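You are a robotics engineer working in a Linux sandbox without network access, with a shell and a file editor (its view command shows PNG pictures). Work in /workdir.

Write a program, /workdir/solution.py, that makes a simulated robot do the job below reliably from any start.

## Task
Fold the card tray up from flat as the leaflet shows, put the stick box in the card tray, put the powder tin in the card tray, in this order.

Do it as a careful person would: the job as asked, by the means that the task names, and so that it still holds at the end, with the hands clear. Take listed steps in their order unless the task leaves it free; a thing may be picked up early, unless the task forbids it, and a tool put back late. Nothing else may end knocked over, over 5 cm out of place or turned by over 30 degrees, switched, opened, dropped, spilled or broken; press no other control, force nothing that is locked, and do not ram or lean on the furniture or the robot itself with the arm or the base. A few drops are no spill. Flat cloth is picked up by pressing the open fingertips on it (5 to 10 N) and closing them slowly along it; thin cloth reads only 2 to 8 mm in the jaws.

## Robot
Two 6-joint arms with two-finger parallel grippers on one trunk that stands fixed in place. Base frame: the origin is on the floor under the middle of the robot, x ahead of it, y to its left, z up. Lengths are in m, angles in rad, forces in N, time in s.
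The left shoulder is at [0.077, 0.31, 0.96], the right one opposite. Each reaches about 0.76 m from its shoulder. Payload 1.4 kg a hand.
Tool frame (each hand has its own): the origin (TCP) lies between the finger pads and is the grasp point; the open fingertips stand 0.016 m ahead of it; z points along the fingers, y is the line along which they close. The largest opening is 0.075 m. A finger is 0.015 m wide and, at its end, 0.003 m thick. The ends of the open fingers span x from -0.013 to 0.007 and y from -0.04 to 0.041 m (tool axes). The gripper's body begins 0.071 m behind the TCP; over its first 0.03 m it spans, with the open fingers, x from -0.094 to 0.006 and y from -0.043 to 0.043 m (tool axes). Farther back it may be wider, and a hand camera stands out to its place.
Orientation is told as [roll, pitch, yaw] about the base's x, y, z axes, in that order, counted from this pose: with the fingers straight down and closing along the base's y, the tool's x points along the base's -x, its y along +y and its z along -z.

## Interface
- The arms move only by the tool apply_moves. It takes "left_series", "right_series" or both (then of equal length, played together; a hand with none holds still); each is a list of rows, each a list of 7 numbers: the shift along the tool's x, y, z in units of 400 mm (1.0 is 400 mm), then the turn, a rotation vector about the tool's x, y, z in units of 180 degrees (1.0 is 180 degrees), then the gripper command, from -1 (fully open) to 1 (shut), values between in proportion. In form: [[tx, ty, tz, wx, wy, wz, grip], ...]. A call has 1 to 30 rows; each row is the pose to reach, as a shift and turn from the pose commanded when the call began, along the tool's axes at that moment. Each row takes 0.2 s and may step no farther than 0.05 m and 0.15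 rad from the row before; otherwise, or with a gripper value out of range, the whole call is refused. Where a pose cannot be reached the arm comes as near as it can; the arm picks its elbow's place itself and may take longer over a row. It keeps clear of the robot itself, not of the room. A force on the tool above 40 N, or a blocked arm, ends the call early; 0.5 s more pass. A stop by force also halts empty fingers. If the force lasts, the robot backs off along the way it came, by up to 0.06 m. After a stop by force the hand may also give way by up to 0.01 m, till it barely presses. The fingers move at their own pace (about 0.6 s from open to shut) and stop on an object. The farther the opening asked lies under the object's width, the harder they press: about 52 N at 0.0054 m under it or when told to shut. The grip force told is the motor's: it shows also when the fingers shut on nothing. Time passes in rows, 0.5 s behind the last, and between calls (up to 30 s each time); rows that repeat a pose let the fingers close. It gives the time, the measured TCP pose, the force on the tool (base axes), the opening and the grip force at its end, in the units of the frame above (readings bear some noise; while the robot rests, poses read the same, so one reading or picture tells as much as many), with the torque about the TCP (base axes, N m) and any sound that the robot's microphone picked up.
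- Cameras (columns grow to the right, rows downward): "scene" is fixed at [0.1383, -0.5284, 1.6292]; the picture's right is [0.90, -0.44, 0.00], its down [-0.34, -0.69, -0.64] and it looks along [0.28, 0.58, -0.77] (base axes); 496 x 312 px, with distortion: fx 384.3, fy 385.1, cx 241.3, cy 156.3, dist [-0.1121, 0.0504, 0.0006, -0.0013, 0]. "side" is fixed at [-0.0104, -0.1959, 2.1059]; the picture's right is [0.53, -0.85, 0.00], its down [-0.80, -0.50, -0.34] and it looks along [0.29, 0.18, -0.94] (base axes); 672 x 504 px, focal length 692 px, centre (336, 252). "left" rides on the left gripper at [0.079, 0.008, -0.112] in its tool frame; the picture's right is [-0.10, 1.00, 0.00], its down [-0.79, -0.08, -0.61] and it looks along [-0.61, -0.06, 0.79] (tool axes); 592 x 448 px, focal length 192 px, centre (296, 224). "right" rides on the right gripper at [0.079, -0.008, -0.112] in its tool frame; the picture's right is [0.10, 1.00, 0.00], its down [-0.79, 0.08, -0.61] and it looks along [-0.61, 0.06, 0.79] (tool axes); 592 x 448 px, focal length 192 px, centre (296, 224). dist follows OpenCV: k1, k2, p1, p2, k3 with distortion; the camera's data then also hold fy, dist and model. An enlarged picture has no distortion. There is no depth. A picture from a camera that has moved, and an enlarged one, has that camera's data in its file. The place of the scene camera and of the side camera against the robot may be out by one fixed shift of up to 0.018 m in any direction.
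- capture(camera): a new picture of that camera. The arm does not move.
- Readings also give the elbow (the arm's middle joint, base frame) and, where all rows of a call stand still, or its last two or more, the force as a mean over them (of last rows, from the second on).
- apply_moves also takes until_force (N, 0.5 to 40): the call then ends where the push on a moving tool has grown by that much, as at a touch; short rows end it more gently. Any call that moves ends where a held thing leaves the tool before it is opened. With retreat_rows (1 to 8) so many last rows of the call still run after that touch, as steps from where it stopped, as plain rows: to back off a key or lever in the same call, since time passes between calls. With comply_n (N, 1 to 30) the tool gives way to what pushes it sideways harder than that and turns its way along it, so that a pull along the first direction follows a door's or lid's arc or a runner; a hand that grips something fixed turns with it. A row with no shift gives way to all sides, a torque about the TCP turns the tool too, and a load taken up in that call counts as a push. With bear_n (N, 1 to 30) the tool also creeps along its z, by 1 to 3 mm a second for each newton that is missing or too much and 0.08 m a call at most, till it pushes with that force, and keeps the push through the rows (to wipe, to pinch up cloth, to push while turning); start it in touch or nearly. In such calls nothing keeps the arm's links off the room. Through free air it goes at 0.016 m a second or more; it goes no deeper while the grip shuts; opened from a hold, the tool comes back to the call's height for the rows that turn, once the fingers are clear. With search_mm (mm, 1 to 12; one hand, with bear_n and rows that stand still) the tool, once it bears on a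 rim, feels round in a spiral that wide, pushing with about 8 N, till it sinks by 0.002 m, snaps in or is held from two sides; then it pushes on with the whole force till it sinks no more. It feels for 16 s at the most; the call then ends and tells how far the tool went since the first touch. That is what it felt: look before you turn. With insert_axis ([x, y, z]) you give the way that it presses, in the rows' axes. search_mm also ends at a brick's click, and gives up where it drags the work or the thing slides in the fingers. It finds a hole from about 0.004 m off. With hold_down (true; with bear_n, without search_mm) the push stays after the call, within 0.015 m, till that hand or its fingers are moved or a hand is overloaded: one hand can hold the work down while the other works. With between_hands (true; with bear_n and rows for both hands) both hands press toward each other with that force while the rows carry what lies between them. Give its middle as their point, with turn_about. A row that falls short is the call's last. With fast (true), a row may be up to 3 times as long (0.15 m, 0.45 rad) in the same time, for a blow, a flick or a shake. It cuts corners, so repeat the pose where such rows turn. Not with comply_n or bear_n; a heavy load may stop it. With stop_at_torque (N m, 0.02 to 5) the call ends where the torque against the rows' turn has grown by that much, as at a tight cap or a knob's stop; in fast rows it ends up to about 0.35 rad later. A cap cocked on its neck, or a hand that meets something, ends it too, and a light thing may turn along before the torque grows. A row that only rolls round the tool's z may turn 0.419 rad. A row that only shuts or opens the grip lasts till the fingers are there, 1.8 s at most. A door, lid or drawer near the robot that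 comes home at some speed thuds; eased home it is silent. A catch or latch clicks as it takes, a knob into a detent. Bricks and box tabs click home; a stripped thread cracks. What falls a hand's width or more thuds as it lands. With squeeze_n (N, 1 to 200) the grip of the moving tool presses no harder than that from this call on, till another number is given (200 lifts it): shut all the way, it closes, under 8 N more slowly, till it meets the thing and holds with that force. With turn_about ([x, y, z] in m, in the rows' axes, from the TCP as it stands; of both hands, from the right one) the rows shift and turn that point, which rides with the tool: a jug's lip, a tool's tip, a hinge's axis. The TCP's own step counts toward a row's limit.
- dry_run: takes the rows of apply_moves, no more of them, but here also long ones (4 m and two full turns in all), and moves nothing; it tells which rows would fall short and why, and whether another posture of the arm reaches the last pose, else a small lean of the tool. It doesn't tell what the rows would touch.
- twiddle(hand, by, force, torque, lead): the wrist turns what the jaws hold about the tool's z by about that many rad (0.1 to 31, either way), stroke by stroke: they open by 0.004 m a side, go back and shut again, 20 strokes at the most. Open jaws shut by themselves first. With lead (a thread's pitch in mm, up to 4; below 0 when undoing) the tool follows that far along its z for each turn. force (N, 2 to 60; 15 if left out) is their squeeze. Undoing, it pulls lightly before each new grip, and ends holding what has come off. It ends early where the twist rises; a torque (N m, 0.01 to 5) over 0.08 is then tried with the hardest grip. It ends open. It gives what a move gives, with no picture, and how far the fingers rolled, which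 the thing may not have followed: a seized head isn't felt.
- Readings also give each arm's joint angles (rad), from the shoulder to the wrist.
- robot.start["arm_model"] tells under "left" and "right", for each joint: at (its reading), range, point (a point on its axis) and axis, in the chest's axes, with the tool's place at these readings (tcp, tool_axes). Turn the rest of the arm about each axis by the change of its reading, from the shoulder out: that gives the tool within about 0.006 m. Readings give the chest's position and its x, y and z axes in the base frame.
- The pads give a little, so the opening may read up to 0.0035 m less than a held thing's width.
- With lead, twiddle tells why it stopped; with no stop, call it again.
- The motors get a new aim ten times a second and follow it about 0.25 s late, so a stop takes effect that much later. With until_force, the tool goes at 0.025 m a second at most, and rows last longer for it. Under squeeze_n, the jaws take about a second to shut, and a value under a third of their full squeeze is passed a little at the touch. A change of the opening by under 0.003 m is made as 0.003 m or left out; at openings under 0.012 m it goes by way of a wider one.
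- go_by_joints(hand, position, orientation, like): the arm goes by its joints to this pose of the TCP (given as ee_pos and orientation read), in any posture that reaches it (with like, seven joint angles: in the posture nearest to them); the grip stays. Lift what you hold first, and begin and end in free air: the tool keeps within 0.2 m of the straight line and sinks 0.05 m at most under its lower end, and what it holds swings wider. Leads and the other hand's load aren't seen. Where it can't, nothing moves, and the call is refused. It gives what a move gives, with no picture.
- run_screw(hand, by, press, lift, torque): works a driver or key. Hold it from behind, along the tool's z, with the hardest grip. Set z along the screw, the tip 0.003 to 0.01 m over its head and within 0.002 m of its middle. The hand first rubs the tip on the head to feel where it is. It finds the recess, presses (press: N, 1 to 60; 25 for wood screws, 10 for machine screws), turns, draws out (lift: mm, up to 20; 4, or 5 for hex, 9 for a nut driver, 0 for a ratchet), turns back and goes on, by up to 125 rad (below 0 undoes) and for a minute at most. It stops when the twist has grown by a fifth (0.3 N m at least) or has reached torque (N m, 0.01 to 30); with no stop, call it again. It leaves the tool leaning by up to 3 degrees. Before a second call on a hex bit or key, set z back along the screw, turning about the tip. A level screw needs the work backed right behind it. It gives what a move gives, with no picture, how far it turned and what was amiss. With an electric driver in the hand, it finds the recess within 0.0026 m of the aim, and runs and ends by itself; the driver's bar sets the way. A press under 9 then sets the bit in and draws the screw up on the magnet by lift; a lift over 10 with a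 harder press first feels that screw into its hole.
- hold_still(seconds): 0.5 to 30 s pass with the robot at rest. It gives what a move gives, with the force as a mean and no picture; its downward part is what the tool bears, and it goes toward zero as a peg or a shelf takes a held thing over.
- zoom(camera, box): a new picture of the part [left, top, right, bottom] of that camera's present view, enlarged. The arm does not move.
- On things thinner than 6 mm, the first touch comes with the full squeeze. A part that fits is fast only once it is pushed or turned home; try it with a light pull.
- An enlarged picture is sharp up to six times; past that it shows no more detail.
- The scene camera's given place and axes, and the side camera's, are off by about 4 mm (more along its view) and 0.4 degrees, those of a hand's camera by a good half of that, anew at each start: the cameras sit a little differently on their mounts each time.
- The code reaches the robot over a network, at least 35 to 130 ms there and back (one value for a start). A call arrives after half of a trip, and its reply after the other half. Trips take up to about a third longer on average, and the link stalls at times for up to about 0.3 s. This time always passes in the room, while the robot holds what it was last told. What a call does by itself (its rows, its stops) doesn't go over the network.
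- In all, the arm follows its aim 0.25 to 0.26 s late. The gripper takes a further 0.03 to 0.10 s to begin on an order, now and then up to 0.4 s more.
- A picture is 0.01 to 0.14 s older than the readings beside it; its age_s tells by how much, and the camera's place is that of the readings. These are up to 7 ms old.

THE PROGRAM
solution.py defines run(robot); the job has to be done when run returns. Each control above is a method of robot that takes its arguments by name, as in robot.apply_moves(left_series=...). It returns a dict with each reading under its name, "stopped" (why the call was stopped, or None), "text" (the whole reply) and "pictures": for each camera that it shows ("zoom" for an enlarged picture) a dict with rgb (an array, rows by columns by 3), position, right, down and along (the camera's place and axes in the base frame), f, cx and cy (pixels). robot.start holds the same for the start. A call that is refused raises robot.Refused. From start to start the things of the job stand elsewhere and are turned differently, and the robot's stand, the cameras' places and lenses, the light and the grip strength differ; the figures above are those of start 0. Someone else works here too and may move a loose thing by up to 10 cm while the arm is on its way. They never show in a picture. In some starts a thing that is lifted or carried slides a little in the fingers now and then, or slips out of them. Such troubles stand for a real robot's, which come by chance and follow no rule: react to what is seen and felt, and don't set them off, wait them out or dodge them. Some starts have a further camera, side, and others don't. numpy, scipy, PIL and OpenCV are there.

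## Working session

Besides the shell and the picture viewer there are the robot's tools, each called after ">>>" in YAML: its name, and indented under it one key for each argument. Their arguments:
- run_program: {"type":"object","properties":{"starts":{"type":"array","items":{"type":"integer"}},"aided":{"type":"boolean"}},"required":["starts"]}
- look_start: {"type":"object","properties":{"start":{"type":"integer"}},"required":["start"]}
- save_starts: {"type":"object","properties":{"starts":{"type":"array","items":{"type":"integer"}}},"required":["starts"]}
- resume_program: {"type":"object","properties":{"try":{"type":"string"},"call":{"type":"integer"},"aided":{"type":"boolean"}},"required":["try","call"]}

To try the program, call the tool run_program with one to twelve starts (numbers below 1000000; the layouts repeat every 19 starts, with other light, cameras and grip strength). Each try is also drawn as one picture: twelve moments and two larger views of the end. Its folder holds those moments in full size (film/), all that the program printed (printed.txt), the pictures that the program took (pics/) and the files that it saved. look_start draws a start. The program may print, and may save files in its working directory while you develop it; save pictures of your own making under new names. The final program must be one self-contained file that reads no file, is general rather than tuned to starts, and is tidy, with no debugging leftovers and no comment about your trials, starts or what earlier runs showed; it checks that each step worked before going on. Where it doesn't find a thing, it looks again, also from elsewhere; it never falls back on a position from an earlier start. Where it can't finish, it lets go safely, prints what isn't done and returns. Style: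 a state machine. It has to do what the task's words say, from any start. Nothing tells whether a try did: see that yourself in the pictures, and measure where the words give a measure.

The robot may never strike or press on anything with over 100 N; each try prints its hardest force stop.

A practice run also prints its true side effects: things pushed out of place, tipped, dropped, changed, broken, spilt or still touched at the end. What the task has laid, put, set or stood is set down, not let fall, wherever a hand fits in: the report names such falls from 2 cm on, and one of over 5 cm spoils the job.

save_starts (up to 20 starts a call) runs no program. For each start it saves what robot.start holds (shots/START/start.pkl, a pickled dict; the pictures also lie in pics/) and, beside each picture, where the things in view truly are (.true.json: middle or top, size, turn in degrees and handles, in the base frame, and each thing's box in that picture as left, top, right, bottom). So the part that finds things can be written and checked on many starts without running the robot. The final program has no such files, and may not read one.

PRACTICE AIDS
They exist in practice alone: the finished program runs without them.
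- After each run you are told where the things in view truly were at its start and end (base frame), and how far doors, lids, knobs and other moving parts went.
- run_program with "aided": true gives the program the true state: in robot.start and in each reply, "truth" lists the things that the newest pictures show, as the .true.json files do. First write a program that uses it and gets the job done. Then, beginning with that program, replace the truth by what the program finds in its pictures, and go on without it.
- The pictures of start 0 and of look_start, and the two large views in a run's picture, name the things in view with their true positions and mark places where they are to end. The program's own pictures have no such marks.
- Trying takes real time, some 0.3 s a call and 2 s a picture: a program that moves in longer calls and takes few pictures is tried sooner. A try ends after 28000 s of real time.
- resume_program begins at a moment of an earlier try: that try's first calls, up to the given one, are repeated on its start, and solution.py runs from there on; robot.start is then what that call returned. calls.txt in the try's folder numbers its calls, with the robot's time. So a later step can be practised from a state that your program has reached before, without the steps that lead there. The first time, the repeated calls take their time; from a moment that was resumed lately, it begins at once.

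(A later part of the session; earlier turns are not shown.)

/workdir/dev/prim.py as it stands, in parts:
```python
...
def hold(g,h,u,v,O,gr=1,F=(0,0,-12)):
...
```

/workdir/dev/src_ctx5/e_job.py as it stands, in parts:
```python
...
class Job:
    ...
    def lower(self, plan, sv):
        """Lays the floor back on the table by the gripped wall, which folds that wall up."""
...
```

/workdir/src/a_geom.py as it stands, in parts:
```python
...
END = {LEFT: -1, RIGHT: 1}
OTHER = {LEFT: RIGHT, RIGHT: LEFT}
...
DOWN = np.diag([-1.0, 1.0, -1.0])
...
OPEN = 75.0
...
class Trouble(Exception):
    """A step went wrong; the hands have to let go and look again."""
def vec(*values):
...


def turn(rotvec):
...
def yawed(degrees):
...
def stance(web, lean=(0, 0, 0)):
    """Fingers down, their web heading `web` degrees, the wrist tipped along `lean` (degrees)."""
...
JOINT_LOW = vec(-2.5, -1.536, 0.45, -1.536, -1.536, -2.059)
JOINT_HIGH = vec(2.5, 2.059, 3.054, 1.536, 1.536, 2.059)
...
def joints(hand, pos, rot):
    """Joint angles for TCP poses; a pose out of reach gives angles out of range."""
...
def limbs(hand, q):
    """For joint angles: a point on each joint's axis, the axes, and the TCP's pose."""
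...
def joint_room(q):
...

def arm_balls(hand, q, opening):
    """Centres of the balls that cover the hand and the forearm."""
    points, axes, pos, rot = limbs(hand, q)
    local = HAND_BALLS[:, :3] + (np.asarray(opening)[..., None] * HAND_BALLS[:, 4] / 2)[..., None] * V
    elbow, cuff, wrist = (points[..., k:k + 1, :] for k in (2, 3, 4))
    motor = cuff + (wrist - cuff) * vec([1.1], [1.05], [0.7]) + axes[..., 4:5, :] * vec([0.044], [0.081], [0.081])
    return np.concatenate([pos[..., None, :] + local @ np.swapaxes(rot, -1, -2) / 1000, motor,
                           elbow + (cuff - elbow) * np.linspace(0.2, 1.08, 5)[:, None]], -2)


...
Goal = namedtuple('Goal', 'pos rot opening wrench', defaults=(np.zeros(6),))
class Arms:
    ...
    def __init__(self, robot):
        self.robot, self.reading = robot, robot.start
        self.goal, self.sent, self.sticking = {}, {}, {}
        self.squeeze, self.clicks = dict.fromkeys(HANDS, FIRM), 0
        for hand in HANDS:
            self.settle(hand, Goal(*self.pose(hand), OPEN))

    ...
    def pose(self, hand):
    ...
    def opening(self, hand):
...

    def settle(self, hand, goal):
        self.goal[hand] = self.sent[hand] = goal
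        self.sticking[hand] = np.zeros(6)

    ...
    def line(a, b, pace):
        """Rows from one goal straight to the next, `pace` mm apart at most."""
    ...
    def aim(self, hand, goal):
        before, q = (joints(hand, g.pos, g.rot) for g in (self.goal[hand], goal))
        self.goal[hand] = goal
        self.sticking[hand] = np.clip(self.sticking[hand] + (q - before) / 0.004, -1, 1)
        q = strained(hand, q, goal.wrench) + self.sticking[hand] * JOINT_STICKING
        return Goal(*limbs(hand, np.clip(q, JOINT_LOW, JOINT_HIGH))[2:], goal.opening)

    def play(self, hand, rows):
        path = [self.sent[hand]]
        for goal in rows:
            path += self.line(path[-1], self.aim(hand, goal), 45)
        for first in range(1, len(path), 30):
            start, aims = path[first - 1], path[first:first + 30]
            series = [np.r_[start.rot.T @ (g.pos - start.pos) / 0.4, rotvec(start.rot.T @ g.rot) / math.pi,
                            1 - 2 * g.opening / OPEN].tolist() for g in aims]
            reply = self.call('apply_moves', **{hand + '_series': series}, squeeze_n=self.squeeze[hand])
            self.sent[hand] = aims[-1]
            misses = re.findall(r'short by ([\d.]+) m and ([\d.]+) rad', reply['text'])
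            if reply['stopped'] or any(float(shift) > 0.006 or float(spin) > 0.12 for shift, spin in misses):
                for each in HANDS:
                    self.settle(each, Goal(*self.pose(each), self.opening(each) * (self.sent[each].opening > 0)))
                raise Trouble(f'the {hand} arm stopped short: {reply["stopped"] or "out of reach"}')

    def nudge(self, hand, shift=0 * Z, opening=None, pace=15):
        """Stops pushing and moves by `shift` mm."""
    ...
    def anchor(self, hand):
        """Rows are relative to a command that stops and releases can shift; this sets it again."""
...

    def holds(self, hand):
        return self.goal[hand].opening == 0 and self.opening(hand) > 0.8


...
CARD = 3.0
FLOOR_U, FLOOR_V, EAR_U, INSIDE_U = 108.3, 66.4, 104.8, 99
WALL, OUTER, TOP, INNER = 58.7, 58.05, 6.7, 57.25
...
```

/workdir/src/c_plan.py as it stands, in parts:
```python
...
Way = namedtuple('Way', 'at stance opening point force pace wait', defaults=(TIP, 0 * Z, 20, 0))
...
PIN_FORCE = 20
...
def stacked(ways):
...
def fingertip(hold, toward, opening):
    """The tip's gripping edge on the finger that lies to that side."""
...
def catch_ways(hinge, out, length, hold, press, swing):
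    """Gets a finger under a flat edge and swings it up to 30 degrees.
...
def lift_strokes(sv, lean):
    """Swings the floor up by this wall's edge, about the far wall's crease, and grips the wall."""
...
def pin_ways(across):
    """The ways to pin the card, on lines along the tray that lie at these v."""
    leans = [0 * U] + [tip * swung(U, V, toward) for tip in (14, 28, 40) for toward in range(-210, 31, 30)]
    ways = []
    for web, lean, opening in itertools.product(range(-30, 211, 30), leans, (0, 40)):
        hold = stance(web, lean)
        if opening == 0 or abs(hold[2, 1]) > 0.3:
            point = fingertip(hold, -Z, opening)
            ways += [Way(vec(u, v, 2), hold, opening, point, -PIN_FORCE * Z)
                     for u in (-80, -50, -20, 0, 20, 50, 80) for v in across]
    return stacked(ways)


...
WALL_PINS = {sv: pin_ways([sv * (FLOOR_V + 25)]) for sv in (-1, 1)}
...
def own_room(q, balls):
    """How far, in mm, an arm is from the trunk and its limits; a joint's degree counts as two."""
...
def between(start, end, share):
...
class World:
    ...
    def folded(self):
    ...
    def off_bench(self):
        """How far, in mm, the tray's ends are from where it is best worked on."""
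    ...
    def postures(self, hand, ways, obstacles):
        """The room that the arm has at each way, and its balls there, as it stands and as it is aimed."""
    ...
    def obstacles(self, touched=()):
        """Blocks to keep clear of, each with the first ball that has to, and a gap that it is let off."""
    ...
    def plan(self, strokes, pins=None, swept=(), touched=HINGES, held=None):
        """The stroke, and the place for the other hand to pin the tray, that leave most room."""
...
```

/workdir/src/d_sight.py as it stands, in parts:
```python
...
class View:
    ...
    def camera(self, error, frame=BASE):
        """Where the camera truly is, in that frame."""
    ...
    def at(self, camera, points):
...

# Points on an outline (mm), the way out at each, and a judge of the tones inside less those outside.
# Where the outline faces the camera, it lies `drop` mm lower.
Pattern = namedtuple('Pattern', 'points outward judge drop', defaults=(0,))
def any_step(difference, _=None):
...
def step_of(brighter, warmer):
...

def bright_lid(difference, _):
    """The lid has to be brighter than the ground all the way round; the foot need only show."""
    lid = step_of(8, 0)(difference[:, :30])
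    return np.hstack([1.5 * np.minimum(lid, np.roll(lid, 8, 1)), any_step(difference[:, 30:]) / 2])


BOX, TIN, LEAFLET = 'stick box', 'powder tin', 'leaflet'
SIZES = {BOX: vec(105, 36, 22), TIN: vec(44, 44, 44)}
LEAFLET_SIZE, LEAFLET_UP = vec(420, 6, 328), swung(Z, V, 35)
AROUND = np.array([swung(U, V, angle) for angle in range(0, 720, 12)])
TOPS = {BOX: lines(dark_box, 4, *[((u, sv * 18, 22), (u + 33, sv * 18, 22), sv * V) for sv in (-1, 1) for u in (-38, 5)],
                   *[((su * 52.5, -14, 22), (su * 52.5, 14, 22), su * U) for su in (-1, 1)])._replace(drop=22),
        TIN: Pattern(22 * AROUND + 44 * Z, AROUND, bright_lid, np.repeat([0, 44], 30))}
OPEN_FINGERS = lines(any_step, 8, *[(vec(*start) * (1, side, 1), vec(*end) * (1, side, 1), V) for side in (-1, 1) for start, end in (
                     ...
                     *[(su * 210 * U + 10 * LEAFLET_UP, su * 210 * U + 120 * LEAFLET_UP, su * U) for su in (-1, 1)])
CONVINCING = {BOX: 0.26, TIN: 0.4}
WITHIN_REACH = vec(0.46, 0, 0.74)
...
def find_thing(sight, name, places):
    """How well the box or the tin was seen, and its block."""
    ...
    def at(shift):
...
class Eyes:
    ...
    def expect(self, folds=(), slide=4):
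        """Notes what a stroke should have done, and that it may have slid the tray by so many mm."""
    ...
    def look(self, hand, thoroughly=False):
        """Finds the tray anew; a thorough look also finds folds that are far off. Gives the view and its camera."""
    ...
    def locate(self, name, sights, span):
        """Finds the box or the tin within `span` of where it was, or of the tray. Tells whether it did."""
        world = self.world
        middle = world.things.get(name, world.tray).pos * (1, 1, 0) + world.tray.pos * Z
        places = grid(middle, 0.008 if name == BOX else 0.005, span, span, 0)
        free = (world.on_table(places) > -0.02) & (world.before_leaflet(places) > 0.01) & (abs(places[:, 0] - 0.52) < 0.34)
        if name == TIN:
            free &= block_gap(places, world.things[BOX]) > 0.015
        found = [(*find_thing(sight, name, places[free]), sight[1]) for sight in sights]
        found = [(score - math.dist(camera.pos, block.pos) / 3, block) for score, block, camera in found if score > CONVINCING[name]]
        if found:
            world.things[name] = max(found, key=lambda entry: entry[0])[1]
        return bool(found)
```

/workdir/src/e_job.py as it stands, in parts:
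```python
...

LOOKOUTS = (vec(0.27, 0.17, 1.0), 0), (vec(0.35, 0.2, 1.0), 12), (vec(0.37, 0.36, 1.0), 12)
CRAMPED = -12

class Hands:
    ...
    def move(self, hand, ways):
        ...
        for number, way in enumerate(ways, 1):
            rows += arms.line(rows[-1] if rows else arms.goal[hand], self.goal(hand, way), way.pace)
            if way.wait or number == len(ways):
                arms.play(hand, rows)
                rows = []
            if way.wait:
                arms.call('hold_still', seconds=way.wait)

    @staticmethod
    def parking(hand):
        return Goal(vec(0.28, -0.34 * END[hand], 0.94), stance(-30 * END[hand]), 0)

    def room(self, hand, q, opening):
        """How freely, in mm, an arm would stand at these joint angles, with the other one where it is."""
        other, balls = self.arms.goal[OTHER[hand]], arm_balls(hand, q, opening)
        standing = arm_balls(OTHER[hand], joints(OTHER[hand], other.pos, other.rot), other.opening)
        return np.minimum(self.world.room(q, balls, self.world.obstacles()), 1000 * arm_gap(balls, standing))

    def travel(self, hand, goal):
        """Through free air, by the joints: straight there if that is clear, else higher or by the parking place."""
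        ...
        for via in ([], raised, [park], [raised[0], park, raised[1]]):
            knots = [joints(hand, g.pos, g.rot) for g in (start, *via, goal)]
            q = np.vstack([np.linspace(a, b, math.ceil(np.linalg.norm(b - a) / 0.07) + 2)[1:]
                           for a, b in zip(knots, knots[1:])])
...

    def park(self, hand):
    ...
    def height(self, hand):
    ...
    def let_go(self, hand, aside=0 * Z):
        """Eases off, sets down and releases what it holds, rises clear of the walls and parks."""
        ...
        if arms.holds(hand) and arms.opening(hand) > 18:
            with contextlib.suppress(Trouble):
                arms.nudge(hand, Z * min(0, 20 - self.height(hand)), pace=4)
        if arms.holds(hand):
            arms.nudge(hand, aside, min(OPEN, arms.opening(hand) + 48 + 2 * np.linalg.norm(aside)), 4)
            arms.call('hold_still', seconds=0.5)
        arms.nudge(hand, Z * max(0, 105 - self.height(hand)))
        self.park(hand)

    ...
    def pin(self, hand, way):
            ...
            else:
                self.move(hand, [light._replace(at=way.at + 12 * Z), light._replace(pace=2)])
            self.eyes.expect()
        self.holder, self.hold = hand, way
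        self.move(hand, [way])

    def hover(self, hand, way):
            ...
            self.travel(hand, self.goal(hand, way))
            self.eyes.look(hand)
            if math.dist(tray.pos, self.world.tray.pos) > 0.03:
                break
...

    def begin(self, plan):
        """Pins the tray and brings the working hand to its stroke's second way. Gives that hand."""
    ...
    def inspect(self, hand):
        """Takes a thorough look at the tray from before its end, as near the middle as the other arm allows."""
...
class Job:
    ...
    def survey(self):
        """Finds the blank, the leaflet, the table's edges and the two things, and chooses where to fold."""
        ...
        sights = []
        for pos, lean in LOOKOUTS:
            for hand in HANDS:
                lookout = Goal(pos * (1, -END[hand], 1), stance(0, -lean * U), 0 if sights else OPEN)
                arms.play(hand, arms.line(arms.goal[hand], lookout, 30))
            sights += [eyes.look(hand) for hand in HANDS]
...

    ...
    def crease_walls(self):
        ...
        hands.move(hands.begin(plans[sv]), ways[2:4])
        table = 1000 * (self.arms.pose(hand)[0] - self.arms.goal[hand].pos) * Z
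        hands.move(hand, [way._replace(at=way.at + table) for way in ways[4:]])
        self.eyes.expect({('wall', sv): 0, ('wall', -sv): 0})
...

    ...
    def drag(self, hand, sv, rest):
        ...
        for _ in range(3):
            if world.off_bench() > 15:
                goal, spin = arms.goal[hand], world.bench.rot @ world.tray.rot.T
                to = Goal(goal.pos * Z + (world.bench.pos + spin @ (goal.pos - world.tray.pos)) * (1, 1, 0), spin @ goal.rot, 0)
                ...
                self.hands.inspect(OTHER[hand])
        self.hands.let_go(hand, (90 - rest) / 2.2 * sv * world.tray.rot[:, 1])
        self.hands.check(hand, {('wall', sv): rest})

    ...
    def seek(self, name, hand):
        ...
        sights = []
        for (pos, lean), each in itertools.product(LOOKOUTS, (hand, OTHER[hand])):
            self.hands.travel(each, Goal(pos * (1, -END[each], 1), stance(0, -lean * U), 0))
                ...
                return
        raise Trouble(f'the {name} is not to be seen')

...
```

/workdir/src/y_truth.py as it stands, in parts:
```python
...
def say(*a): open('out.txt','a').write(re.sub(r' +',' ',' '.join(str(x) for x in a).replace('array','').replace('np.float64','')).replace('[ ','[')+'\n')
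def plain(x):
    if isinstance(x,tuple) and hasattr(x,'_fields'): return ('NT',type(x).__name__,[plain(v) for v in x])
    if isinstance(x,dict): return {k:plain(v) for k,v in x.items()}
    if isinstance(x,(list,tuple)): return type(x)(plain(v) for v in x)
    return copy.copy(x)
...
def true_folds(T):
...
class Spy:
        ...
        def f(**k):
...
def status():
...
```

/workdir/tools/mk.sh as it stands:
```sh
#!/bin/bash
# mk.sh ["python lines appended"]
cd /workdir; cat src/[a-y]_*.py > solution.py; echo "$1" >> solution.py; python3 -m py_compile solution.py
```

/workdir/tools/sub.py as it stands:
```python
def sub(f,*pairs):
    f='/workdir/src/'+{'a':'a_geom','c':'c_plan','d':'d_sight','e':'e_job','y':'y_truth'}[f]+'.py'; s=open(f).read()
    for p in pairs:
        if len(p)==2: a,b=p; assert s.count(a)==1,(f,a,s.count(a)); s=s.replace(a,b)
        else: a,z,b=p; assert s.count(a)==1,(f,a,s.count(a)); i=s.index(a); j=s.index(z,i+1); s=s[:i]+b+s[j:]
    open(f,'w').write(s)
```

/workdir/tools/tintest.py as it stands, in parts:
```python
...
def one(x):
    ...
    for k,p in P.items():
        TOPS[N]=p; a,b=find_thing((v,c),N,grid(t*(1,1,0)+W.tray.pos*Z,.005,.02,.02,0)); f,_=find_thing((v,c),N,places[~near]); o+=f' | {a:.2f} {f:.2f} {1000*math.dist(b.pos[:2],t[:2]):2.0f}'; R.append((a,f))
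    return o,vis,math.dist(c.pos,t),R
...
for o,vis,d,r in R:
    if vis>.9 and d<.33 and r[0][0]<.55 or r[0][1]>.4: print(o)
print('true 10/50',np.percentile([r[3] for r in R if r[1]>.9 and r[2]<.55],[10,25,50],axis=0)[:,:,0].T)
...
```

```bash
cd /workdir && python3 - <<'EOF'
import sys; sys.path.insert(0,'tools')
from sub import sub
sub('d',("def bright_lid(difference, _):","BOX, TIN, LEAFLET =",'''def lidded_tin(difference, facing):
    """The lid has to show all the way round, brighter than its skirt; under that come a warm label and the foot."""
    (lid, skirt, foot), near = np.split(difference, 3, 1), facing[:, :30]
    lid = np.maximum(step_of(8, 0)(lid), np.where(near, -1, any_step(lid)))
    lid = np.min([np.roll(lid, by, 1) for by in (0, 10, 20)], 0)
    return np.hstack([lid, lid, np.where(near, np.minimum(step_of(-3, -10)(skirt), 2 * any_step(foot)), np.nan)])


'''),
("for angle in range(0, 720, 12)])","for angle in range(0, 360, 12)] * 3)"),
("AROUND, bright_lid, np.repeat([0, 44], 30))","AROUND, lidded_tin, np.repeat([0, 12, 44], 30))"),
("CONVINCING = {BOX: 0.26, TIN: 0.4}","CONVINCING = {BOX: 0.15, TIN: 0.22}"),
("""        found = [(score - math.dist(camera.pos, block.pos) / 3, block) for score, block, camera in found if score > CONVINCING[name]]
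        if found:
            world.things[name] = max(found, key=lambda entry: entry[0])[1]
        return bool(found)
""","""        score, block = max(((score - math.dist(camera.pos, block.pos) / 3, block) for score, block, camera in found),
                           key=lambda entry: entry[0])
        if score > CONVINCING[name]:
            world.things[name] = block
        return score > CONVINCING[name]
"""),
("# Points on an outline (mm), the way out at each, and a judge of the tones inside less those outside.\n# Where the outline faces the camera, it lies `drop` mm lower.",
 "# Points on an outline (mm), the way out at each, and a judge of the tones inside less those outside.\n# Where the outline faces the camera, which the judge is told too, it lies `drop` mm lower."))
sub('a',("""        path = [self.sent[hand]]
        for goal in rows:
""","""        if any(joint_room(joints(hand, goal.pos, goal.rot)) < -0.12 for goal in rows):
            raise Trouble(f'the {hand} arm does not reach that far')
        path = [self.sent[hand]]
        for goal in rows:
"""),
("""                    self.settle(each, Goal(*self.pose(each), self.opening(each) * (self.sent[each].opening > 0)))
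""","""                    self.settle(each, self.opening(each) * (self.sent[each].opening > 0))
"""),
("            self.settle(hand, Goal(*self.pose(hand), OPEN))","            self.settle(hand, OPEN)"),
("    def settle(self, hand, goal):","    @staticmethod\n    def line",'''    def settle(self, hand, opening):
        """Goes on from the measured pose; a joint that was forced past its end is eased back first."""
        q = joints(hand, *self.pose(hand))
        self.goal[hand] = self.sent[hand] = Goal(*limbs(hand, within_range(q))[2:], opening)
        self.sticking[hand] = np.zeros(6)
        if joint_room(q) < 0:
            self.anchor(hand)

'''),
("np.clip(q, JOINT_LOW, JOINT_HIGH))[2:], goal.opening)","within_range(q))[2:], goal.opening)"),
("def arm_balls(hand, q, opening):","def within_range(q):\n    return np.clip(q, JOINT_LOW, JOINT_HIGH)\n\n\ndef arm_balls(hand, q, opening):"),
("    def holds(self, hand):",'''    def held_up(self, hand):
        """How far, in mm, what the hand rests on keeps it above its goal."""
        return 1000 * (self.pose(hand)[0] - self.goal[hand].pos) * Z

    def holds(self, hand):'''))
sub('c',("            point = fingertip(hold, -Z, opening)\n","            point = fingertip(hold, -Z, opening) - U * np.clip(40 * hold[2, 0], -8, 8)\n"),
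("ways += [Way(vec(u, v, 2), hold, opening, point, -PIN_FORCE * Z)","ways += [Way(vec(u, v, CARD), hold, opening, point, -PIN_FORCE * Z)"))
sub('e',("LOOKOUTS = (vec(0.27, 0.17, 1.0), 0), (vec(0.35, 0.2, 1.0), 12), (vec(0.37, 0.36, 1.0), 12)\n",""),
("    def room(self, hand, q, opening):",'''    def lookouts(self, hand):
        """Poses from which the hand's camera overlooks the table; the last one lies beside the tray."""
        side = vec(1, -END[hand], 1)
        yield Goal(side * (0.27, 0.17, 1.0), DOWN, OPEN)
        yield Goal(side * (0.35, 0.2, 1.0), stance(0, -12 * U), 0)
        yield Goal(side * (0.37, 0.36, 1.0), stance(0, -12 * U), 0)
        yield Goal(self.world.tray.pos * (0.7, 1, 1) + side * (0.12, 0.28, 0.21), stance(0, -20 * U), 0)

    def room(self, hand, q, opening):'''),
("knots = [joints(hand, g.pos, g.rot) for g in (start, *via, goal)]","knots = [within_range(joints(hand, g.pos, g.rot)) for g in (start, *via, goal)]"),
("        arms.nudge(hand, Z * max(0, 105 - self.height(hand)))\n        self.park(hand)","        with contextlib.suppress(Trouble):\n            arms.nudge(hand, Z * max(0, 105 - self.height(hand)))\n        self.park(hand)"),
("""light._replace(pace=2)])
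""","""light._replace(pace=2)])
                way = way._replace(at=way.at + self.arms.held_up(hand))
"""),
("        table = 1000 * (self.arms.pose(hand)[0] - self.arms.goal[hand].pos) * Z\n","        table = self.arms.held_up(hand)\n"),
("        for pos, lean in LOOKOUTS:\n            for hand in HANDS:","                arms.play(hand, arms.line(arms.goal[hand], lookout, 30))","""        for lookouts in zip(*map(self.hands.lookouts, HANDS)):
            for hand, lookout in zip(HANDS, lookouts):
"""),
("        for (pos, lean), each in itertools.product(LOOKOUTS","        raise Trouble(f'the {name} is not to be seen')","""        for lookouts in zip(*map(self.hands.lookouts, HANDS)):
            for each, lookout in zip(HANDS, lookouts):
                self.hands.travel(each, lookout._replace(opening=0))
            sights += [self.eyes.look(each) for each in HANDS]
            if self.eyes.locate(name, sights, 0.5):
                return
"""),
("        eyes.look(hand)\n        thing = world.things[name]","        if world.folded():\n            eyes.look(hand)\n        thing = world.things[name]"),
("            if world.off_bench() > 15:\n","        self.hands.let_go(hand, (90 - rest)","""            start, held, rows = world.tray, arms.goal[hand], []
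            bench = world.bench._replace(pos=world.bench.pos * (1, 1, 0) + start.pos * Z)
            for share in np.linspace(0, 1, math.ceil(world.off_bench() / 8) + 1)[1:]:
                place = between(start, bench, share)
                spin = place.rot @ start.rot.T
                goal = Goal(place.pos + spin @ (held.pos - start.pos), spin @ held.rot, 0)
                q = joints(hand, goal.pos, goal.rot)
                if own_room(q, arm_balls(hand, q, 0)) < 2:
                    break
                rows.append((goal, place))
            if len(rows) < 3:
                break
            world.tray = rows[-1][1]
            eyes.expect(slide=20)
            arms.play(hand, [goal for goal, _ in rows])
            self.hands.inspect(OTHER[hand])
"""))
s=open('tools/tintest.py').read()
s=s.replace("f,_=find_thing((v,c),N,places[~near]);","f,fb=find_thing((v,c),N,places[~near]); a-=math.dist(c.pos,b.pos)/3; f-=math.dist(c.pos,fb.pos)/3;").replace("r[0][0]<.55 or r[0][1]>.4","r[0][0]<CONVINCING[N]+.08 or r[0][1]>CONVINCING[N]")
open('tools/tintest.py','w').write(s)
EOF
OMP_NUM_THREADS=1 python3 tools/tintest.py t;  OMP_NUM_THREADS=1 python3 tools/tintest.py b
```

```text
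063_start4@347l clear      d0.64 vis1.0 | 0.07 0.26  6
063_start4@379l clear      d0.65 vis1.0 | 0.05 0.25  2
063_start4@408l clear      d0.26 vis1.0 | 0.21 0.05 10
063_start4@434l pack       d0.30 vis1.0 | 0.14 -0.02 19
069s10@25r pack            d0.22 vis1.0 | 0.24 -0.06  5
069s12@29r pack            d0.21 vis1.0 | 0.28 0.08  3
069s12@45r pack            d0.23 vis1.0 | 0.28 -0.00  2
s22l                       d0.57 vis1.0 | -0.04 0.26  1
s35l                       d0.63 vis1.0 | 0.18 0.23  2
true 10/50 [[0.0418 0.286  0.3626]]
['now'] false 50/90/max [[0.0711 0.1595 0.2629]]
063_start4@400r pack       d0.29 vis1.0 | 0.09 0.06 34
true 10/50 [[0.2699 0.3464 0.3798]]
['now'] false 50/90/max [[-0.052   0.0362  0.1476]]
```

```bash
cd /workdir && cat > dev/x2.py <<'EOF'
def main(j):
    j.survey(); world,hands,arms=j.world,j.hands,j.arms; rng=np.random.default_rng(int(1e4*world.tray.pos[0]))
    plans={sv:world.plan([s for s in lift_strokes(sv,5) if s.cost==0],WALL_PINS[-sv]) for sv in (1,-1)}
    sv=max(plans,key=lambda s:plans[s].score); plan=plans[sv]; hand=hands.begin(plan._replace(room=5)); say(sv,SPY.plan,round(plan.room)); out=sv*V
    hinge=vec(plan.ways[0].at[0],-sv*FLOOR_V,0); rec=[]; Lg=2*FLOOR_V+WALL
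    for k in range(40):
        p=dict(side=rng.choice([0,12,-10]),lean=rng.choice([3,5,8]),twist=rng.choice([-10,0,10]),style=rng.choice(list('ABC')),push=rng.choice([4,7,10]))
        hold=yawed(p['twist']*END[hand]*sv)@turn(V*END[hand]*math.radians(p['side']))@stance(90+90*END[hand],p['lean']*out)
        ways=catch_ways(hinge,out,Lg,hold,p['push'],28)[:10]
        room=world.postures(hand,stacked(ways[1:]),world.obstacles())[0].min()
        if room<0: continue
        hands.move(hand,[ways[1]._replace(at=ways[1].at+10*Z)])
        if k%3==0: j.eyes.expect(); j.eyes.look(hand)
        hands.move(hand,ways[1:4]); table=arms.held_up(hand); w=[x._replace(at=x.at+table) for x in ways]
        seq={'A':w[4:],'B':w[4:5]+w[8:],'C':w[4:6]+[w[6]._replace(force=-20*Z-9*out)]+w[7:]}[p['style']]
        hands.move(hand,seq); f=true_folds(SPY.T); pos,R=arms.pose(hand); g=arms.goal[hand]
        p.update(ok=f['wall',-sv]>3,a=f['wall',-sv],b=f['wall',sv],table=table[2],lag=1000*(pos-g.pos)@world.tray.rot*(1,sv,1),sv=sv,hand=hand); rec.append(p)
        hands.move(hand,[w[9]._replace(force=0*Z),ways[1]._replace(at=ways[1].at+14*Z)])
        pickle.dump(rec,open('rec.pkl','wb'))
    say(len(rec),sum(p['ok'] for p in rec),status())
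EOF
tools/mk.sh "$(cat dev/x2.py)"
```

```text
(no output)
```

>>> run_program:
  starts: [3,7,9,13,16,18]
  aided: true

```text
start 3: the program ran to its end; ended at 51 s after 28 calls; force stops 1, the hardest at 58 N; side effects: card tray back is still touched; picture: runs/070_start3/film.png
truly, at the start (base frame, m): card tray middle [0.46, 0.101, 0.74], turned 109.0 degrees; stick box middle [0.355, 0.411, 0.749], turned 151.0 degrees; card tray inside top [0.457, 0.1, 0.741], turned 109.0 degrees; powder tin middle [0.58, -0.146, 0.76], turned 63.0 degrees; card tray right back ear middle [0.328, 0.198, 0.74], turned to 0.0 degrees (shut 90.0, open 0.0); card tray right wall top middle [0.406, 0.262, 0.74], turned to 0.0 degrees (shut 90.0, open 0.0); card tray right outer wall middle [0.416, 0.231, 0.74], turned to 0.0 degrees (shut 90.0, open 0.0); card tray right inner wall middle [0.395, 0.292, 0.74], turned to 0.0 degrees (shut 90.0, open 0.0); card tray back wall middle [0.37, 0.07, 0.74], turned to 0.0 degrees (shut 90.0, open 0.0); card tray right front ear middle [0.506, 0.259, 0.74], turned to 0.0 degrees (shut 90.0, open 0.0); card tray front wall middle [0.551, 0.132, 0.74], turned to 0.0 degrees (shut 90.0, open 0.0); card tray left back ear middle [0.415, -0.057, 0.74], turned to 0.0 degrees (shut 90.0, open 0.0); card tray left outer wall middle [0.505, -0.029, 0.74], turned to 0.0 degrees (shut 90.0, open 0.0); card tray left wall top middle [0.515, -0.06, 0.74], turned to 0.0 degrees (shut 90.0, open 0.0); card tray left front ear middle [0.593, 0.004, 0.74], turned to 0.0 degrees (shut 90.0, open 0.0); leaflet middle [0.727, 0.129, 0.871], turned -91.0 degrees
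truly, at the end (base frame, m): card tray middle [0.461, 0.1, 0.74], turned 109.0 degrees; stick box middle [0.355, 0.411, 0.749], turned 151.0 degrees; card tray inside top [0.458, 0.099, 0.741], turned 109.0 degrees; powder tin middle [0.58, -0.146, 0.76], turned 63.0 degrees; card tray back wall middle [0.371, 0.069, 0.74], turned to -0.0 degrees (shut 90.0, open 0.0); card tray right front ear middle [0.507, 0.258, 0.74], turned to 0.0 degrees (shut 90.0, open 0.0); card tray front wall middle [0.552, 0.131, 0.74], turned to -0.0 degrees (shut 90.0, open 0.0); card tray right outer wall middle [0.417, 0.23, 0.74], turned to 0.0 degrees (shut 90.0, open 0.0); card tray right back ear middle [0.329, 0.197, 0.74], turned to 0.1 degrees (shut 90.0, open 0.0); card tray right wall top middle [0.406, 0.261, 0.74], turned to -0.0 degrees (shut 90.0, open 0.0); card tray left back ear middle [0.416, -0.058, 0.74], turned to 0.1 degrees (shut 90.0, open 0.0); card tray right inner wall middle [0.396, 0.291, 0.74], turned to -0.0 degrees (shut 90.0, open 0.0); card tray left outer wall middle [0.506, -0.03, 0.74], turned to 0.0 degrees (shut 90.0, open 0.0); card tray left wall top middle [0.517, -0.061, 0.74], turned to -0.0 degrees (shut 90.0, open 0.0); card tray left front ear middle [0.594, 0.003, 0.74], turned to 0.0 degrees (shut 90.0, open 0.0); leaflet middle [0.727, 0.129, 0.871], turned -91.0 degrees
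truly, parts that move: card tray right back ear turns from 90 (shut) to 0 (open) degrees: 0 at the start, 0 to 0.1 on the way, 0.1 at the end; card tray right wall top turns from 90 (shut) to 0 (open) degrees: 0 at the start, 0 to 0 on the way, -0 at the end; card tray right outer wall turns from 90 (shut) to 0 (open) degrees: 0 at the start, 0 to 0 on the way, 0 at the end; card tray right inner wall turns from 90 (shut) to 0 (open) degrees: 0 at the start, 0 to 0 on the way, -0 at the end; card tray back wall turns from 90 (shut) to 0 (open) degrees: 0 at the start, 0 to 0 on the way, -0 at the end; card tray right front ear turns from 90 (shut) to 0 (open) degrees: 0 at the start, 0 to 0 on the way, 0 at the end; card tray front wall turns from 90 (shut) to 0 (open) degrees: 0 at the start, 0 to 0 on the way, -0 at the end; card tray left back ear turns from 90 (shut) to 0 (open) degrees: 0 at the start, 0 to 0.1 on the way, 0.1 at the end

start 7: the program ran to its end; ended at 74 s after 34 calls; force stops 0; side effects: card tray front is still touched; picture: runs/070_start7/film.png
truly, at the start (base frame, m): card tray middle [0.443, 0.148, 0.744], turned -69.0 degrees; stick box middle [0.489, 0.469, 0.753], turned 175.0 degrees; card tray inside top [0.447, 0.149, 0.745], turned -69.0 degrees; powder tin middle [0.569, -0.133, 0.764], turned -174.0 degrees; card tray left inner wall middle [0.372, 0.337, 0.744], turned to 0.0 degrees (shut 90.0, open 0.0); card tray left wall top middle [0.383, 0.307, 0.744], turned to 0.0 degrees (shut 90.0, open 0.0); card tray left front ear middle [0.307, 0.241, 0.744], turned to 0.0 degrees (shut 90.0, open 0.0); card tray left outer wall middle [0.395, 0.277, 0.744], turned to 0.0 degrees (shut 90.0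, open 0.0); card tray left back ear middle [0.484, 0.307, 0.744], turned to 0.0 degrees (shut 90.0, open 0.0); card tray right front ear middle [0.402, -0.011, 0.744], turned to 0.0 degrees (shut 90.0, open 0.0)
truly, at the end (base frame, m): card tray middle [0.443, 0.149, 0.744], turned -70.0 degrees; stick box middle [0.489, 0.469, 0.753], turned 175.0 degrees; card tray inside top [0.447, 0.15, 0.746], turned -70.0 degrees; powder tin middle [0.569, -0.133, 0.764], turned -174.0 degrees; card tray front wall middle [0.354, 0.115, 0.744], turned to -0.0 degrees (shut 90.0, open 0.0); card tray back wall middle [0.533, 0.182, 0.744], turned to -0.0 degrees (shut 90.0, open 0.0); card tray left back ear middle [0.484, 0.308, 0.744], turned to 0.0 degrees (shut 90.0, open 0.0); card tray left outer wall middle [0.395, 0.277, 0.744], turned to 0.0 degrees (shut 90.0, open 0.0); card tray right front ear middle [0.402, -0.011, 0.744], turned to 0.0 degrees (shut 90.0, open 0.0); card tray left front ear middle [0.308, 0.242, 0.744], turned to 0.0 degrees (shut 90.0, open 0.0); card tray left wall top middle [0.384, 0.308, 0.744], turned to -0.0 degrees (shut 90.0, open 0.0); card tray right outer wall middle [0.491, 0.02, 0.744], turned to 0.0 degrees (shut 90.0, open 0.0); card tray left inner wall middle [0.373, 0.337, 0.744], turned to -0.0 degrees (shut 90.0, open 0.0); card tray right wall top middle [0.503, -0.011, 0.744], turned to -0.0 degrees (shut 90.0, open 0.0); card tray right back ear middle [0.579, 0.055, 0.744], turned to 0.0 degrees (shut 90.0, open 0.0); card tray right inner wall middle [0.514, -0.04, 0.744], turned to -0.0 degrees (shut 90.0, open 0.0)
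truly, parts that move: card tray left inner wall turns from 90 (shut) to 0 (open) degrees: 0 at the start, 0 to 0 on the way, -0 at the end; card tray left wall top turns from 90 (shut) to 0 (open) degrees: 0 at the start, 0 to 0 on the way, -0 at the end; card tray left front ear turns from 90 (shut) to 0 (open) degrees: 0 at the start, 0 to 0 on the way, 0 at the end; card tray left outer wall turns from 90 (shut) to 0 (open) degrees: 0 at the start, 0 to 0 on the way, 0 at the end; card tray left back ear turns from 90 (shut) to 0 (open) degrees: 0 at the start, 0 to 0 on the way, 0 at the end; card tray right front ear turns from 90 (shut) to 0 (open) degrees: 0 at the start, 0 to 0 on the way, 0 at the end; card tray front wall turns from 90 (shut) to 0 (open) degrees: 0 at the start, 0 to 0 on the way, -0 at the end; card tray back wall turns from 90 (shut) to 0 (open) degrees: 0 at the start, 0 to 0 on the way, -0 at the end

start 9: the program ran to its end; ended at 644 s after 230 calls; force stops 0; side effects: card tray back is still touched; picture: runs/070_start9/film.png
truly, at the start (base frame, m): card tray middle [0.477, -0.064, 0.748], turned -70.0 degrees; stick box middle [0.708, 0.13, 0.757], turned -93.0 degrees; card tray inside top [0.481, -0.062, 0.749], turned -70.0 degrees; powder tin middle [0.517, -0.414, 0.768], turned -40.0 degrees; card tray left inner wall middle [0.407, 0.125, 0.748], turned to 0.0 degrees (shut 90.0, open 0.0); card tray right front ear middle [0.436, -0.223, 0.748], turned to 0.0 degrees (shut 90.0, open 0.0); card tray left wall top middle [0.418, 0.095, 0.748], turned to 0.0 degrees (shut 90.0, open 0.0); card tray left outer wall middle [0.43, 0.065, 0.748], turned to 0.0 degrees (shut 90.0, open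 0.0); card tray left front ear middle [0.342, 0.03, 0.748], turned to 0.0 degrees (shut 90.0, open 0.0)
truly, at the end (base frame, m): card tray middle [0.485, -0.064, 0.748], turned -64.0 degrees; stick box middle [0.708, 0.13, 0.757], turned -93.0 degrees; card tray inside top [0.489, -0.062, 0.749], turned -64.0 degrees; powder tin middle [0.517, -0.414, 0.768], turned -40.0 degrees; card tray back wall middle [0.571, -0.021, 0.748], turned to 0.0 degrees (shut 90.0, open 0.0); card tray front wall middle [0.399, -0.106, 0.748], turned to 0.8 degrees (shut 90.0, open 0.0); card tray right front ear middle [0.46, -0.226, 0.748], turned to 0.2 degrees (shut 90.0, open 0.0); card tray right back ear middle [0.629, -0.143, 0.748], turned to 0.4 degrees (shut 90.0, open 0.0); card tray right outer wall middle [0.546, -0.187, 0.748], turned to 0.5 degrees (shut 90.0, open 0.0); card tray left back ear middle [0.51, 0.099, 0.748], turned to 0.1 degrees (shut 90.0, open 0.0); card tray right wall top middle [0.56, -0.216, 0.748], turned to -0.1 degrees (shut 90.0, open 0.0); card tray left outer wall middle [0.424, 0.06, 0.748], turned to 0.5 degrees (shut 90.0, open 0.0); card tray left front ear middle [0.341, 0.015, 0.749], turned to 0.4 degrees (shut 90.0, open 0.0); card tray right inner wall middle [0.575, -0.244, 0.749], turned to -0.0 degrees (shut 90.0, open 0.0); card tray left wall top middle [0.41, 0.089, 0.748], turned to -0.1 degrees (shut 90.0, open 0.0); card tray left inner wall middle [0.396, 0.117, 0.749], turned to -0.0 degrees (shut 90.0, open 0.0)
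truly, parts that move: card tray left inner wall turns from 90 (shut) to 0 (open) degrees: 0 at the start, 0 to 0 on the way, -0 at the end; card tray right front ear turns from 90 (shut) to 0 (open) degrees: 0 at the start, 0 to 0.7 on the way, 0.2 at the end; card tray left wall top turns from 90 (shut) to 0 (open) degrees: 0 at the start, -0.1 to 0 on the way, -0.1 at the end; card tray left outer wall turns from 90 (shut) to 0 (open) degrees: 0 at the start, 0 to 0.8 on the way, 0.5 at the end; card tray left front ear turns from 90 (shut) to 0 (open) degrees: 0 at the start, 0 to 0.7 on the way, 0.4 at the end; card tray left back ear turns from 90 (shut) to 0 (open) degrees: 0 at the start, 0 to 0.1 on the way, 0.1 at the end; card tray front wall turns from 90 (shut) to 0 (open) degrees: 0 at the start, -0.6 to 1.2 on the way, 0.8 at the end; card tray back wall turns from 90 (shut) to 0 (open) degrees: 0 at the start, 0 to 5.3 on the way, 0 at the end

start 13: the program ran to its end; ended at 623 s after 222 calls; force stops 0; side effects: card tray front is still touched; picture: runs/070_start13/film.png
truly, at the start (base frame, m): card tray middle [0.448, -0.073, 0.738], turned 77.0 degrees; stick box middle [0.435, 0.258, 0.748], turned 64.0 degrees; card tray inside top [0.445, -0.072, 0.74], turned 77.0 degrees; powder tin middle [0.358, -0.329, 0.759], turned 178.0 degrees; card tray left back ear middle [0.327, -0.183, 0.738], turned to 0.0 degrees (shut 90.0, open 0.0); card tray left outer wall middle [0.418, -0.207, 0.738], turned to 0.0 degrees (shut 90.0, open 0.0); card tray right back ear middle [0.386, 0.08, 0.738], turned to 0.0 degrees (shut 90.0, open 0.0); card tray left wall top middle [0.411, -0.238, 0.738], turned to 0.0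 degrees (shut 90.0, open 0.0); card tray left inner wall middle [0.404, -0.269, 0.738], turned to 0.0 degrees (shut 90.0, open 0.0); card tray back wall middle [0.355, -0.051, 0.738], turned to 0.0 degrees (shut 90.0, open 0.0); card tray left front ear middle [0.511, -0.225, 0.738], turned to 0.0 degrees (shut 90.0, open 0.0); card tray right wall top middle [0.486, 0.093, 0.738], turned to 0.0 degrees (shut 90.0, open 0.0); card tray right outer wall middle [0.479, 0.062, 0.738], turned to 0.0 degrees (shut 90.0, open 0.0); card tray right inner wall middle [0.493, 0.124, 0.738], turned to 0.0 degrees (shut 90.0, open 0.0); card tray front wall middle [0.542, -0.094, 0.738], turned to 0.0 degrees (shut 90.0, open 0.0); card tray right front ear middle [0.57, 0.038, 0.738], turned to 0.0 degrees (shut 90.0, open 0.0)
truly, at the end (base frame, m): card tray middle [0.465, -0.066, 0.738], turned 66.0 degrees; stick box middle [0.435, 0.258, 0.748], turned 64.0 degrees; card tray inside top [0.461, -0.065, 0.74], turned 66.0 degrees; powder tin middle [0.358, -0.329, 0.759], turned 178.0 degrees; card tray front wall middle [0.552, -0.106, 0.738], turned to 0.0 degrees (shut 90.0, open 0.0); card tray right back ear middle [0.434, 0.095, 0.739], turned to 0.4 degrees (shut 90.0, open 0.0); card tray back wall middle [0.377, -0.027, 0.739], turned to 1.1 degrees (shut 90.0, open 0.0); card tray right front ear middle [0.606, 0.018, 0.738], turned to 0.1 degrees (shut 90.0, open 0.0); card tray right outer wall middle [0.521, 0.059, 0.739], turned to 0.6 degrees (shut 90.0, open 0.0); card tray left front ear middle [0.495, -0.228, 0.738], turned to 0.1 degrees (shut 90.0, open 0.0); card tray right wall top middle [0.534, 0.088, 0.739], turned to -0.1 degrees (shut 90.0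, open 0.0); card tray right inner wall middle [0.548, 0.117, 0.739], turned to -0.0 degrees (shut 90.0, open 0.0); card tray left outer wall middle [0.408, -0.192, 0.739], turned to 0.6 degrees (shut 90.0, open 0.0); card tray left wall top middle [0.395, -0.221, 0.739], turned to -0.1 degrees (shut 90.0, open 0.0); card tray left back ear middle [0.323, -0.15, 0.739], turned to -0.0 degrees (shut 90.0, open 0.0); leaflet middle [0.75, 0.018, 0.87], turned -99.0 degrees
truly, parts that move: card tray left back ear turns from 90 (shut) to 0 (open) degrees: 0 at the start, 0 to 0.3 on the way, -0 at the end; card tray left outer wall turns from 90 (shut) to 0 (open) degrees: 0 at the start, 0 to 0.8 on the way, 0.6 at the end; card tray right back ear turns from 90 (shut) to 0 (open) degrees: 0 at the start, 0 to 1.3 on the way, 0.4 at the end; card tray left wall top turns from 90 (shut) to 0 (open) degrees: 0 at the start, -0.1 to 0 on the way, -0.1 at the end; card tray left inner wall turns from 90 (shut) to 0 (open) degrees: 0 at the start, 0 to 0 on the way, -0 at the end; card tray back wall turns from 90 (shut) to 0 (open) degrees: 0 at the start, -0.4 to 1.5 on the way, 1.1 at the end; card tray left front ear turns from 90 (shut) to 0 (open) degrees: 0 at the start, 0 to 0.1 on the way, 0.1 at the end; card tray right wall top turns from 90 (shut) to 0 (open) degrees: 0 at the start, -0.1 to 0 on the way, -0.1 at the end

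start 16: the program ran to its end; ended at 625 s after 226 calls; force stops 0; side effects: card tray front is still touched; picture: runs/070_start16/film.png
truly, at the start (base frame, m): card tray middle [0.376, 0.059, 0.743], turned -70.0 degrees; stick box middle [0.294, 0.352, 0.753], turned 146.0 degrees; card tray inside top [0.379, 0.06, 0.745], turned -70.0 degrees; powder tin middle [0.504, -0.207, 0.764], turned -92.0 degrees; card tray left outer wall middle [0.329, 0.189, 0.743], turned to 0.0 degrees (shut 90.0, open 0.0); card tray left wall top middle [0.319, 0.219, 0.743], turned to 0.0 degrees (shut 90.0, open 0.0); card tray left inner wall middle [0.308, 0.249, 0.743], turned to 0.0 degrees (shut 90.0, open 0.0); card tray left back ear middle [0.419, 0.217, 0.743], turned to 0.0 degrees (shut 90.0, open 0.0); card tray left front ear middle [0.242, 0.154, 0.743], turned to 0.0 degrees (shut 90.0, open 0.0); card tray back wall middle [0.466, 0.091, 0.743], turned to 0.0 degrees (shut 90.0, open 0.0); card tray front wall middle [0.285, 0.027, 0.743], turned to 0.0 degrees (shut 90.0, open 0.0); leaflet middle [0.62, 0.127, 0.874], turned -80.0 degrees; card tray right outer wall middle [0.422, -0.071, 0.743], turned to 0.0 degrees (shut 90.0, open 0.0); card tray right back ear middle [0.51, -0.036, 0.743], turned to 0.0 degrees (shut 90.0, open 0.0); card tray right front ear middle [0.332, -0.1, 0.743], turned to 0.0 degrees (shut 90.0, open 0.0); card tray right wall top middle [0.433, -0.101, 0.743], turned to 0.0 degrees (shut 90.0, open 0.0)
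truly, at the end (base frame, m): card tray middle [0.368, 0.063, 0.743], turned -66.0 degrees; stick box middle [0.294, 0.352, 0.753], turned 146.0 degrees; card tray inside top [0.372, 0.065, 0.745], turned -66.0 degrees; powder tin middle [0.504, -0.207, 0.764], turned -92.0 degrees; card tray front wall middle [0.281, 0.024, 0.743], turned to 0.0 degrees (shut 90.0, open 0.0); card tray left back ear middle [0.399, 0.225, 0.743], turned to 0.0 degrees (shut 90.0, open 0.0); card tray back wall middle [0.455, 0.102, 0.743], turned to -0.1 degrees (shut 90.0, open 0.0); card tray left outer wall middle [0.312, 0.189, 0.744], turned to 0.5 degrees (shut 90.0, open 0.0); card tray left front ear middle [0.227, 0.147, 0.743], turned to 0.2 degrees (shut 90.0, open 0.0); card tray left wall top middle [0.298, 0.218, 0.744], turned to -0.1 degrees (shut 90.0, open 0.0); card tray right front ear middle [0.337, -0.098, 0.743], turned to 0.1 degrees (shut 90.0, open 0.0); card tray left inner wall middle [0.285, 0.247, 0.744], turned to -0.1 degrees (shut 90.0, open 0.0); card tray right outer wall middle [0.424, -0.062, 0.744], turned to 0.5 degrees (shut 90.0, open 0.0); card tray right wall top middle [0.438, -0.092, 0.744], turned to -0.1 degrees (shut 90.0, open 0.0); leaflet middle [0.62, 0.127, 0.874], turned -80.0 degrees; card tray right back ear middle [0.509, -0.021, 0.743], turned to 0.0 degrees (shut 90.0, open 0.0)
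truly, parts that move: card tray left outer wall turns from 90 (shut) to 0 (open) degrees: 0 at the start, 0 to 1.1 on the way, 0.5 at the end; card tray left wall top turns from 90 (shut) to 0 (open) degrees: 0 at the start, -0.1 to 0 on the way, -0.1 at the end; card tray left inner wall turns from 90 (shut) to 0 (open) degrees: 0 at the start, -0.1 to 0 on the way, -0.1 at the end; card tray left back ear turns from 90 (shut) to 0 (open) degrees: 0 at the start, -0.1 to 0.6 on the way, 0 at the end; card tray left front ear turns from 90 (shut) to 0 (open) degrees: 0 at the start, 0 to 0.2 on the way, 0.2 at the end; card tray back wall turns from 90 (shut) to 0 (open) degrees: 0 at the start, -0.1 to 2.2 on the way, -0.1 at the end; card tray front wall turns from 90 (shut) to 0 (open) degrees: 0 at the start, 0 to 6.6 on the way, 0 at the end; card tray right outer wall turns from 90 (shut) to 0 (open) degrees: 0 at the start, 0 to 1 on the way, 0.5 at the end

start 18: the program ran to its end; ended at 642 s after 225 calls; force stops 0; side effects: card tray back is still touched; picture: runs/070_start18/film.png
truly, at the start (base frame, m): card tray middle [0.442, -0.017, 0.736], turned -120.0 degrees; stick box middle [0.51, 0.29, 0.745], turned 17.0 degrees; card tray inside top [0.445, -0.019, 0.737], turned -120.0 degrees; powder tin middle [0.518, -0.286, 0.756], turned 52.0 degrees; card tray right inner wall middle [0.341, -0.192, 0.736], turned to 0.0 degrees (shut 90.0, open 0.0); card tray right wall top middle [0.357, -0.164, 0.736], turned to 0.0 degrees (shut 90.0, open 0.0); card tray left front ear middle [0.428, 0.147, 0.736], turned to 0.0 degrees (shut 90.0, open 0.0); card tray right back ear middle [0.456, -0.181, 0.736], turned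 to 0.0 degrees (shut 90.0, open 0.0); card tray right outer wall middle [0.373, -0.136, 0.736], turned to 0.0 degrees (shut 90.0, open 0.0)
truly, at the end (base frame, m): card tray middle [0.458, -0.013, 0.736], turned -129.0 degrees; stick box middle [0.51, 0.29, 0.745], turned 17.0 degrees; card tray inside top [0.461, -0.016, 0.737], turned -129.0 degrees; powder tin middle [0.518, -0.286, 0.756], turned 52.0 degrees; card tray back wall middle [0.533, -0.073, 0.736], turned to 0.0 degrees (shut 90.0, open 0.0); card tray front wall middle [0.383, 0.046, 0.736], turned to 0.9 degrees (shut 90.0, open 0.0); card tray left front ear middle [0.469, 0.151, 0.737], turned to 0.4 degrees (shut 90.0, open 0.0); card tray right back ear middle [0.448, -0.177, 0.736], turned to 0.1 degrees (shut 90.0, open 0.0); card tray left outer wall middle [0.544, 0.094, 0.736], turned to 0.6 degrees (shut 90.0, open 0.0); card tray left back ear middle [0.616, 0.033, 0.736], turned to 0.1 degrees (shut 90.0, open 0.0); card tray right outer wall middle [0.372, -0.121, 0.736], turned to 0.6 degrees (shut 90.0, open 0.0); card tray left wall top middle [0.564, 0.119, 0.736], turned to -0.1 degrees (shut 90.0, open 0.0); card tray right front ear middle [0.3, -0.06, 0.736], turned to 0.1 degrees (shut 90.0, open 0.0); card tray right wall top middle [0.352, -0.146, 0.736], turned to -0.1 degrees (shut 90.0, open 0.0); card tray left inner wall middle [0.584, 0.144, 0.737], turned to -0.0 degrees (shut 90.0, open 0.0); card tray right inner wall middle [0.332, -0.171, 0.737], turned to -0.0 degrees (shut 90.0, open 0.0)
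truly, parts that move: card tray right inner wall turns from 90 (shut) to 0 (open) degrees: 0 at the start, 0 to 0 on the way, -0 at the end; card tray right wall top turns from 90 (shut) to 0 (open) degrees: 0 at the start, -0.1 to 0 on the way, -0.1 at the end; card tray left front ear turns from 90 (shut) to 0 (open) degrees: 0 at the start, 0 to 0.7 on the way, 0.4 at the end; card tray right back ear turns from 90 (shut) to 0 (open) degrees: 0 at the start, 0 to 0.1 on the way, 0.1 at the end; card tray right outer wall turns from 90 (shut) to 0 (open) degrees: 0 at the start, 0 to 0.9 on the way, 0.6 at the end; card tray front wall turns from 90 (shut) to 0 (open) degrees: 0 at the start, -0.4 to 1.2 on the way, 0.9 at the end; card tray left outer wall turns from 90 (shut) to 0 (open) degrees: 0 at the start, 0 to 0.9 on the way, 0.6 at the end; card tray right front ear turns from 90 (shut) to 0 (open) degrees: 0 at the start, 0 to 0.2 on the way, 0.1 at the end
```

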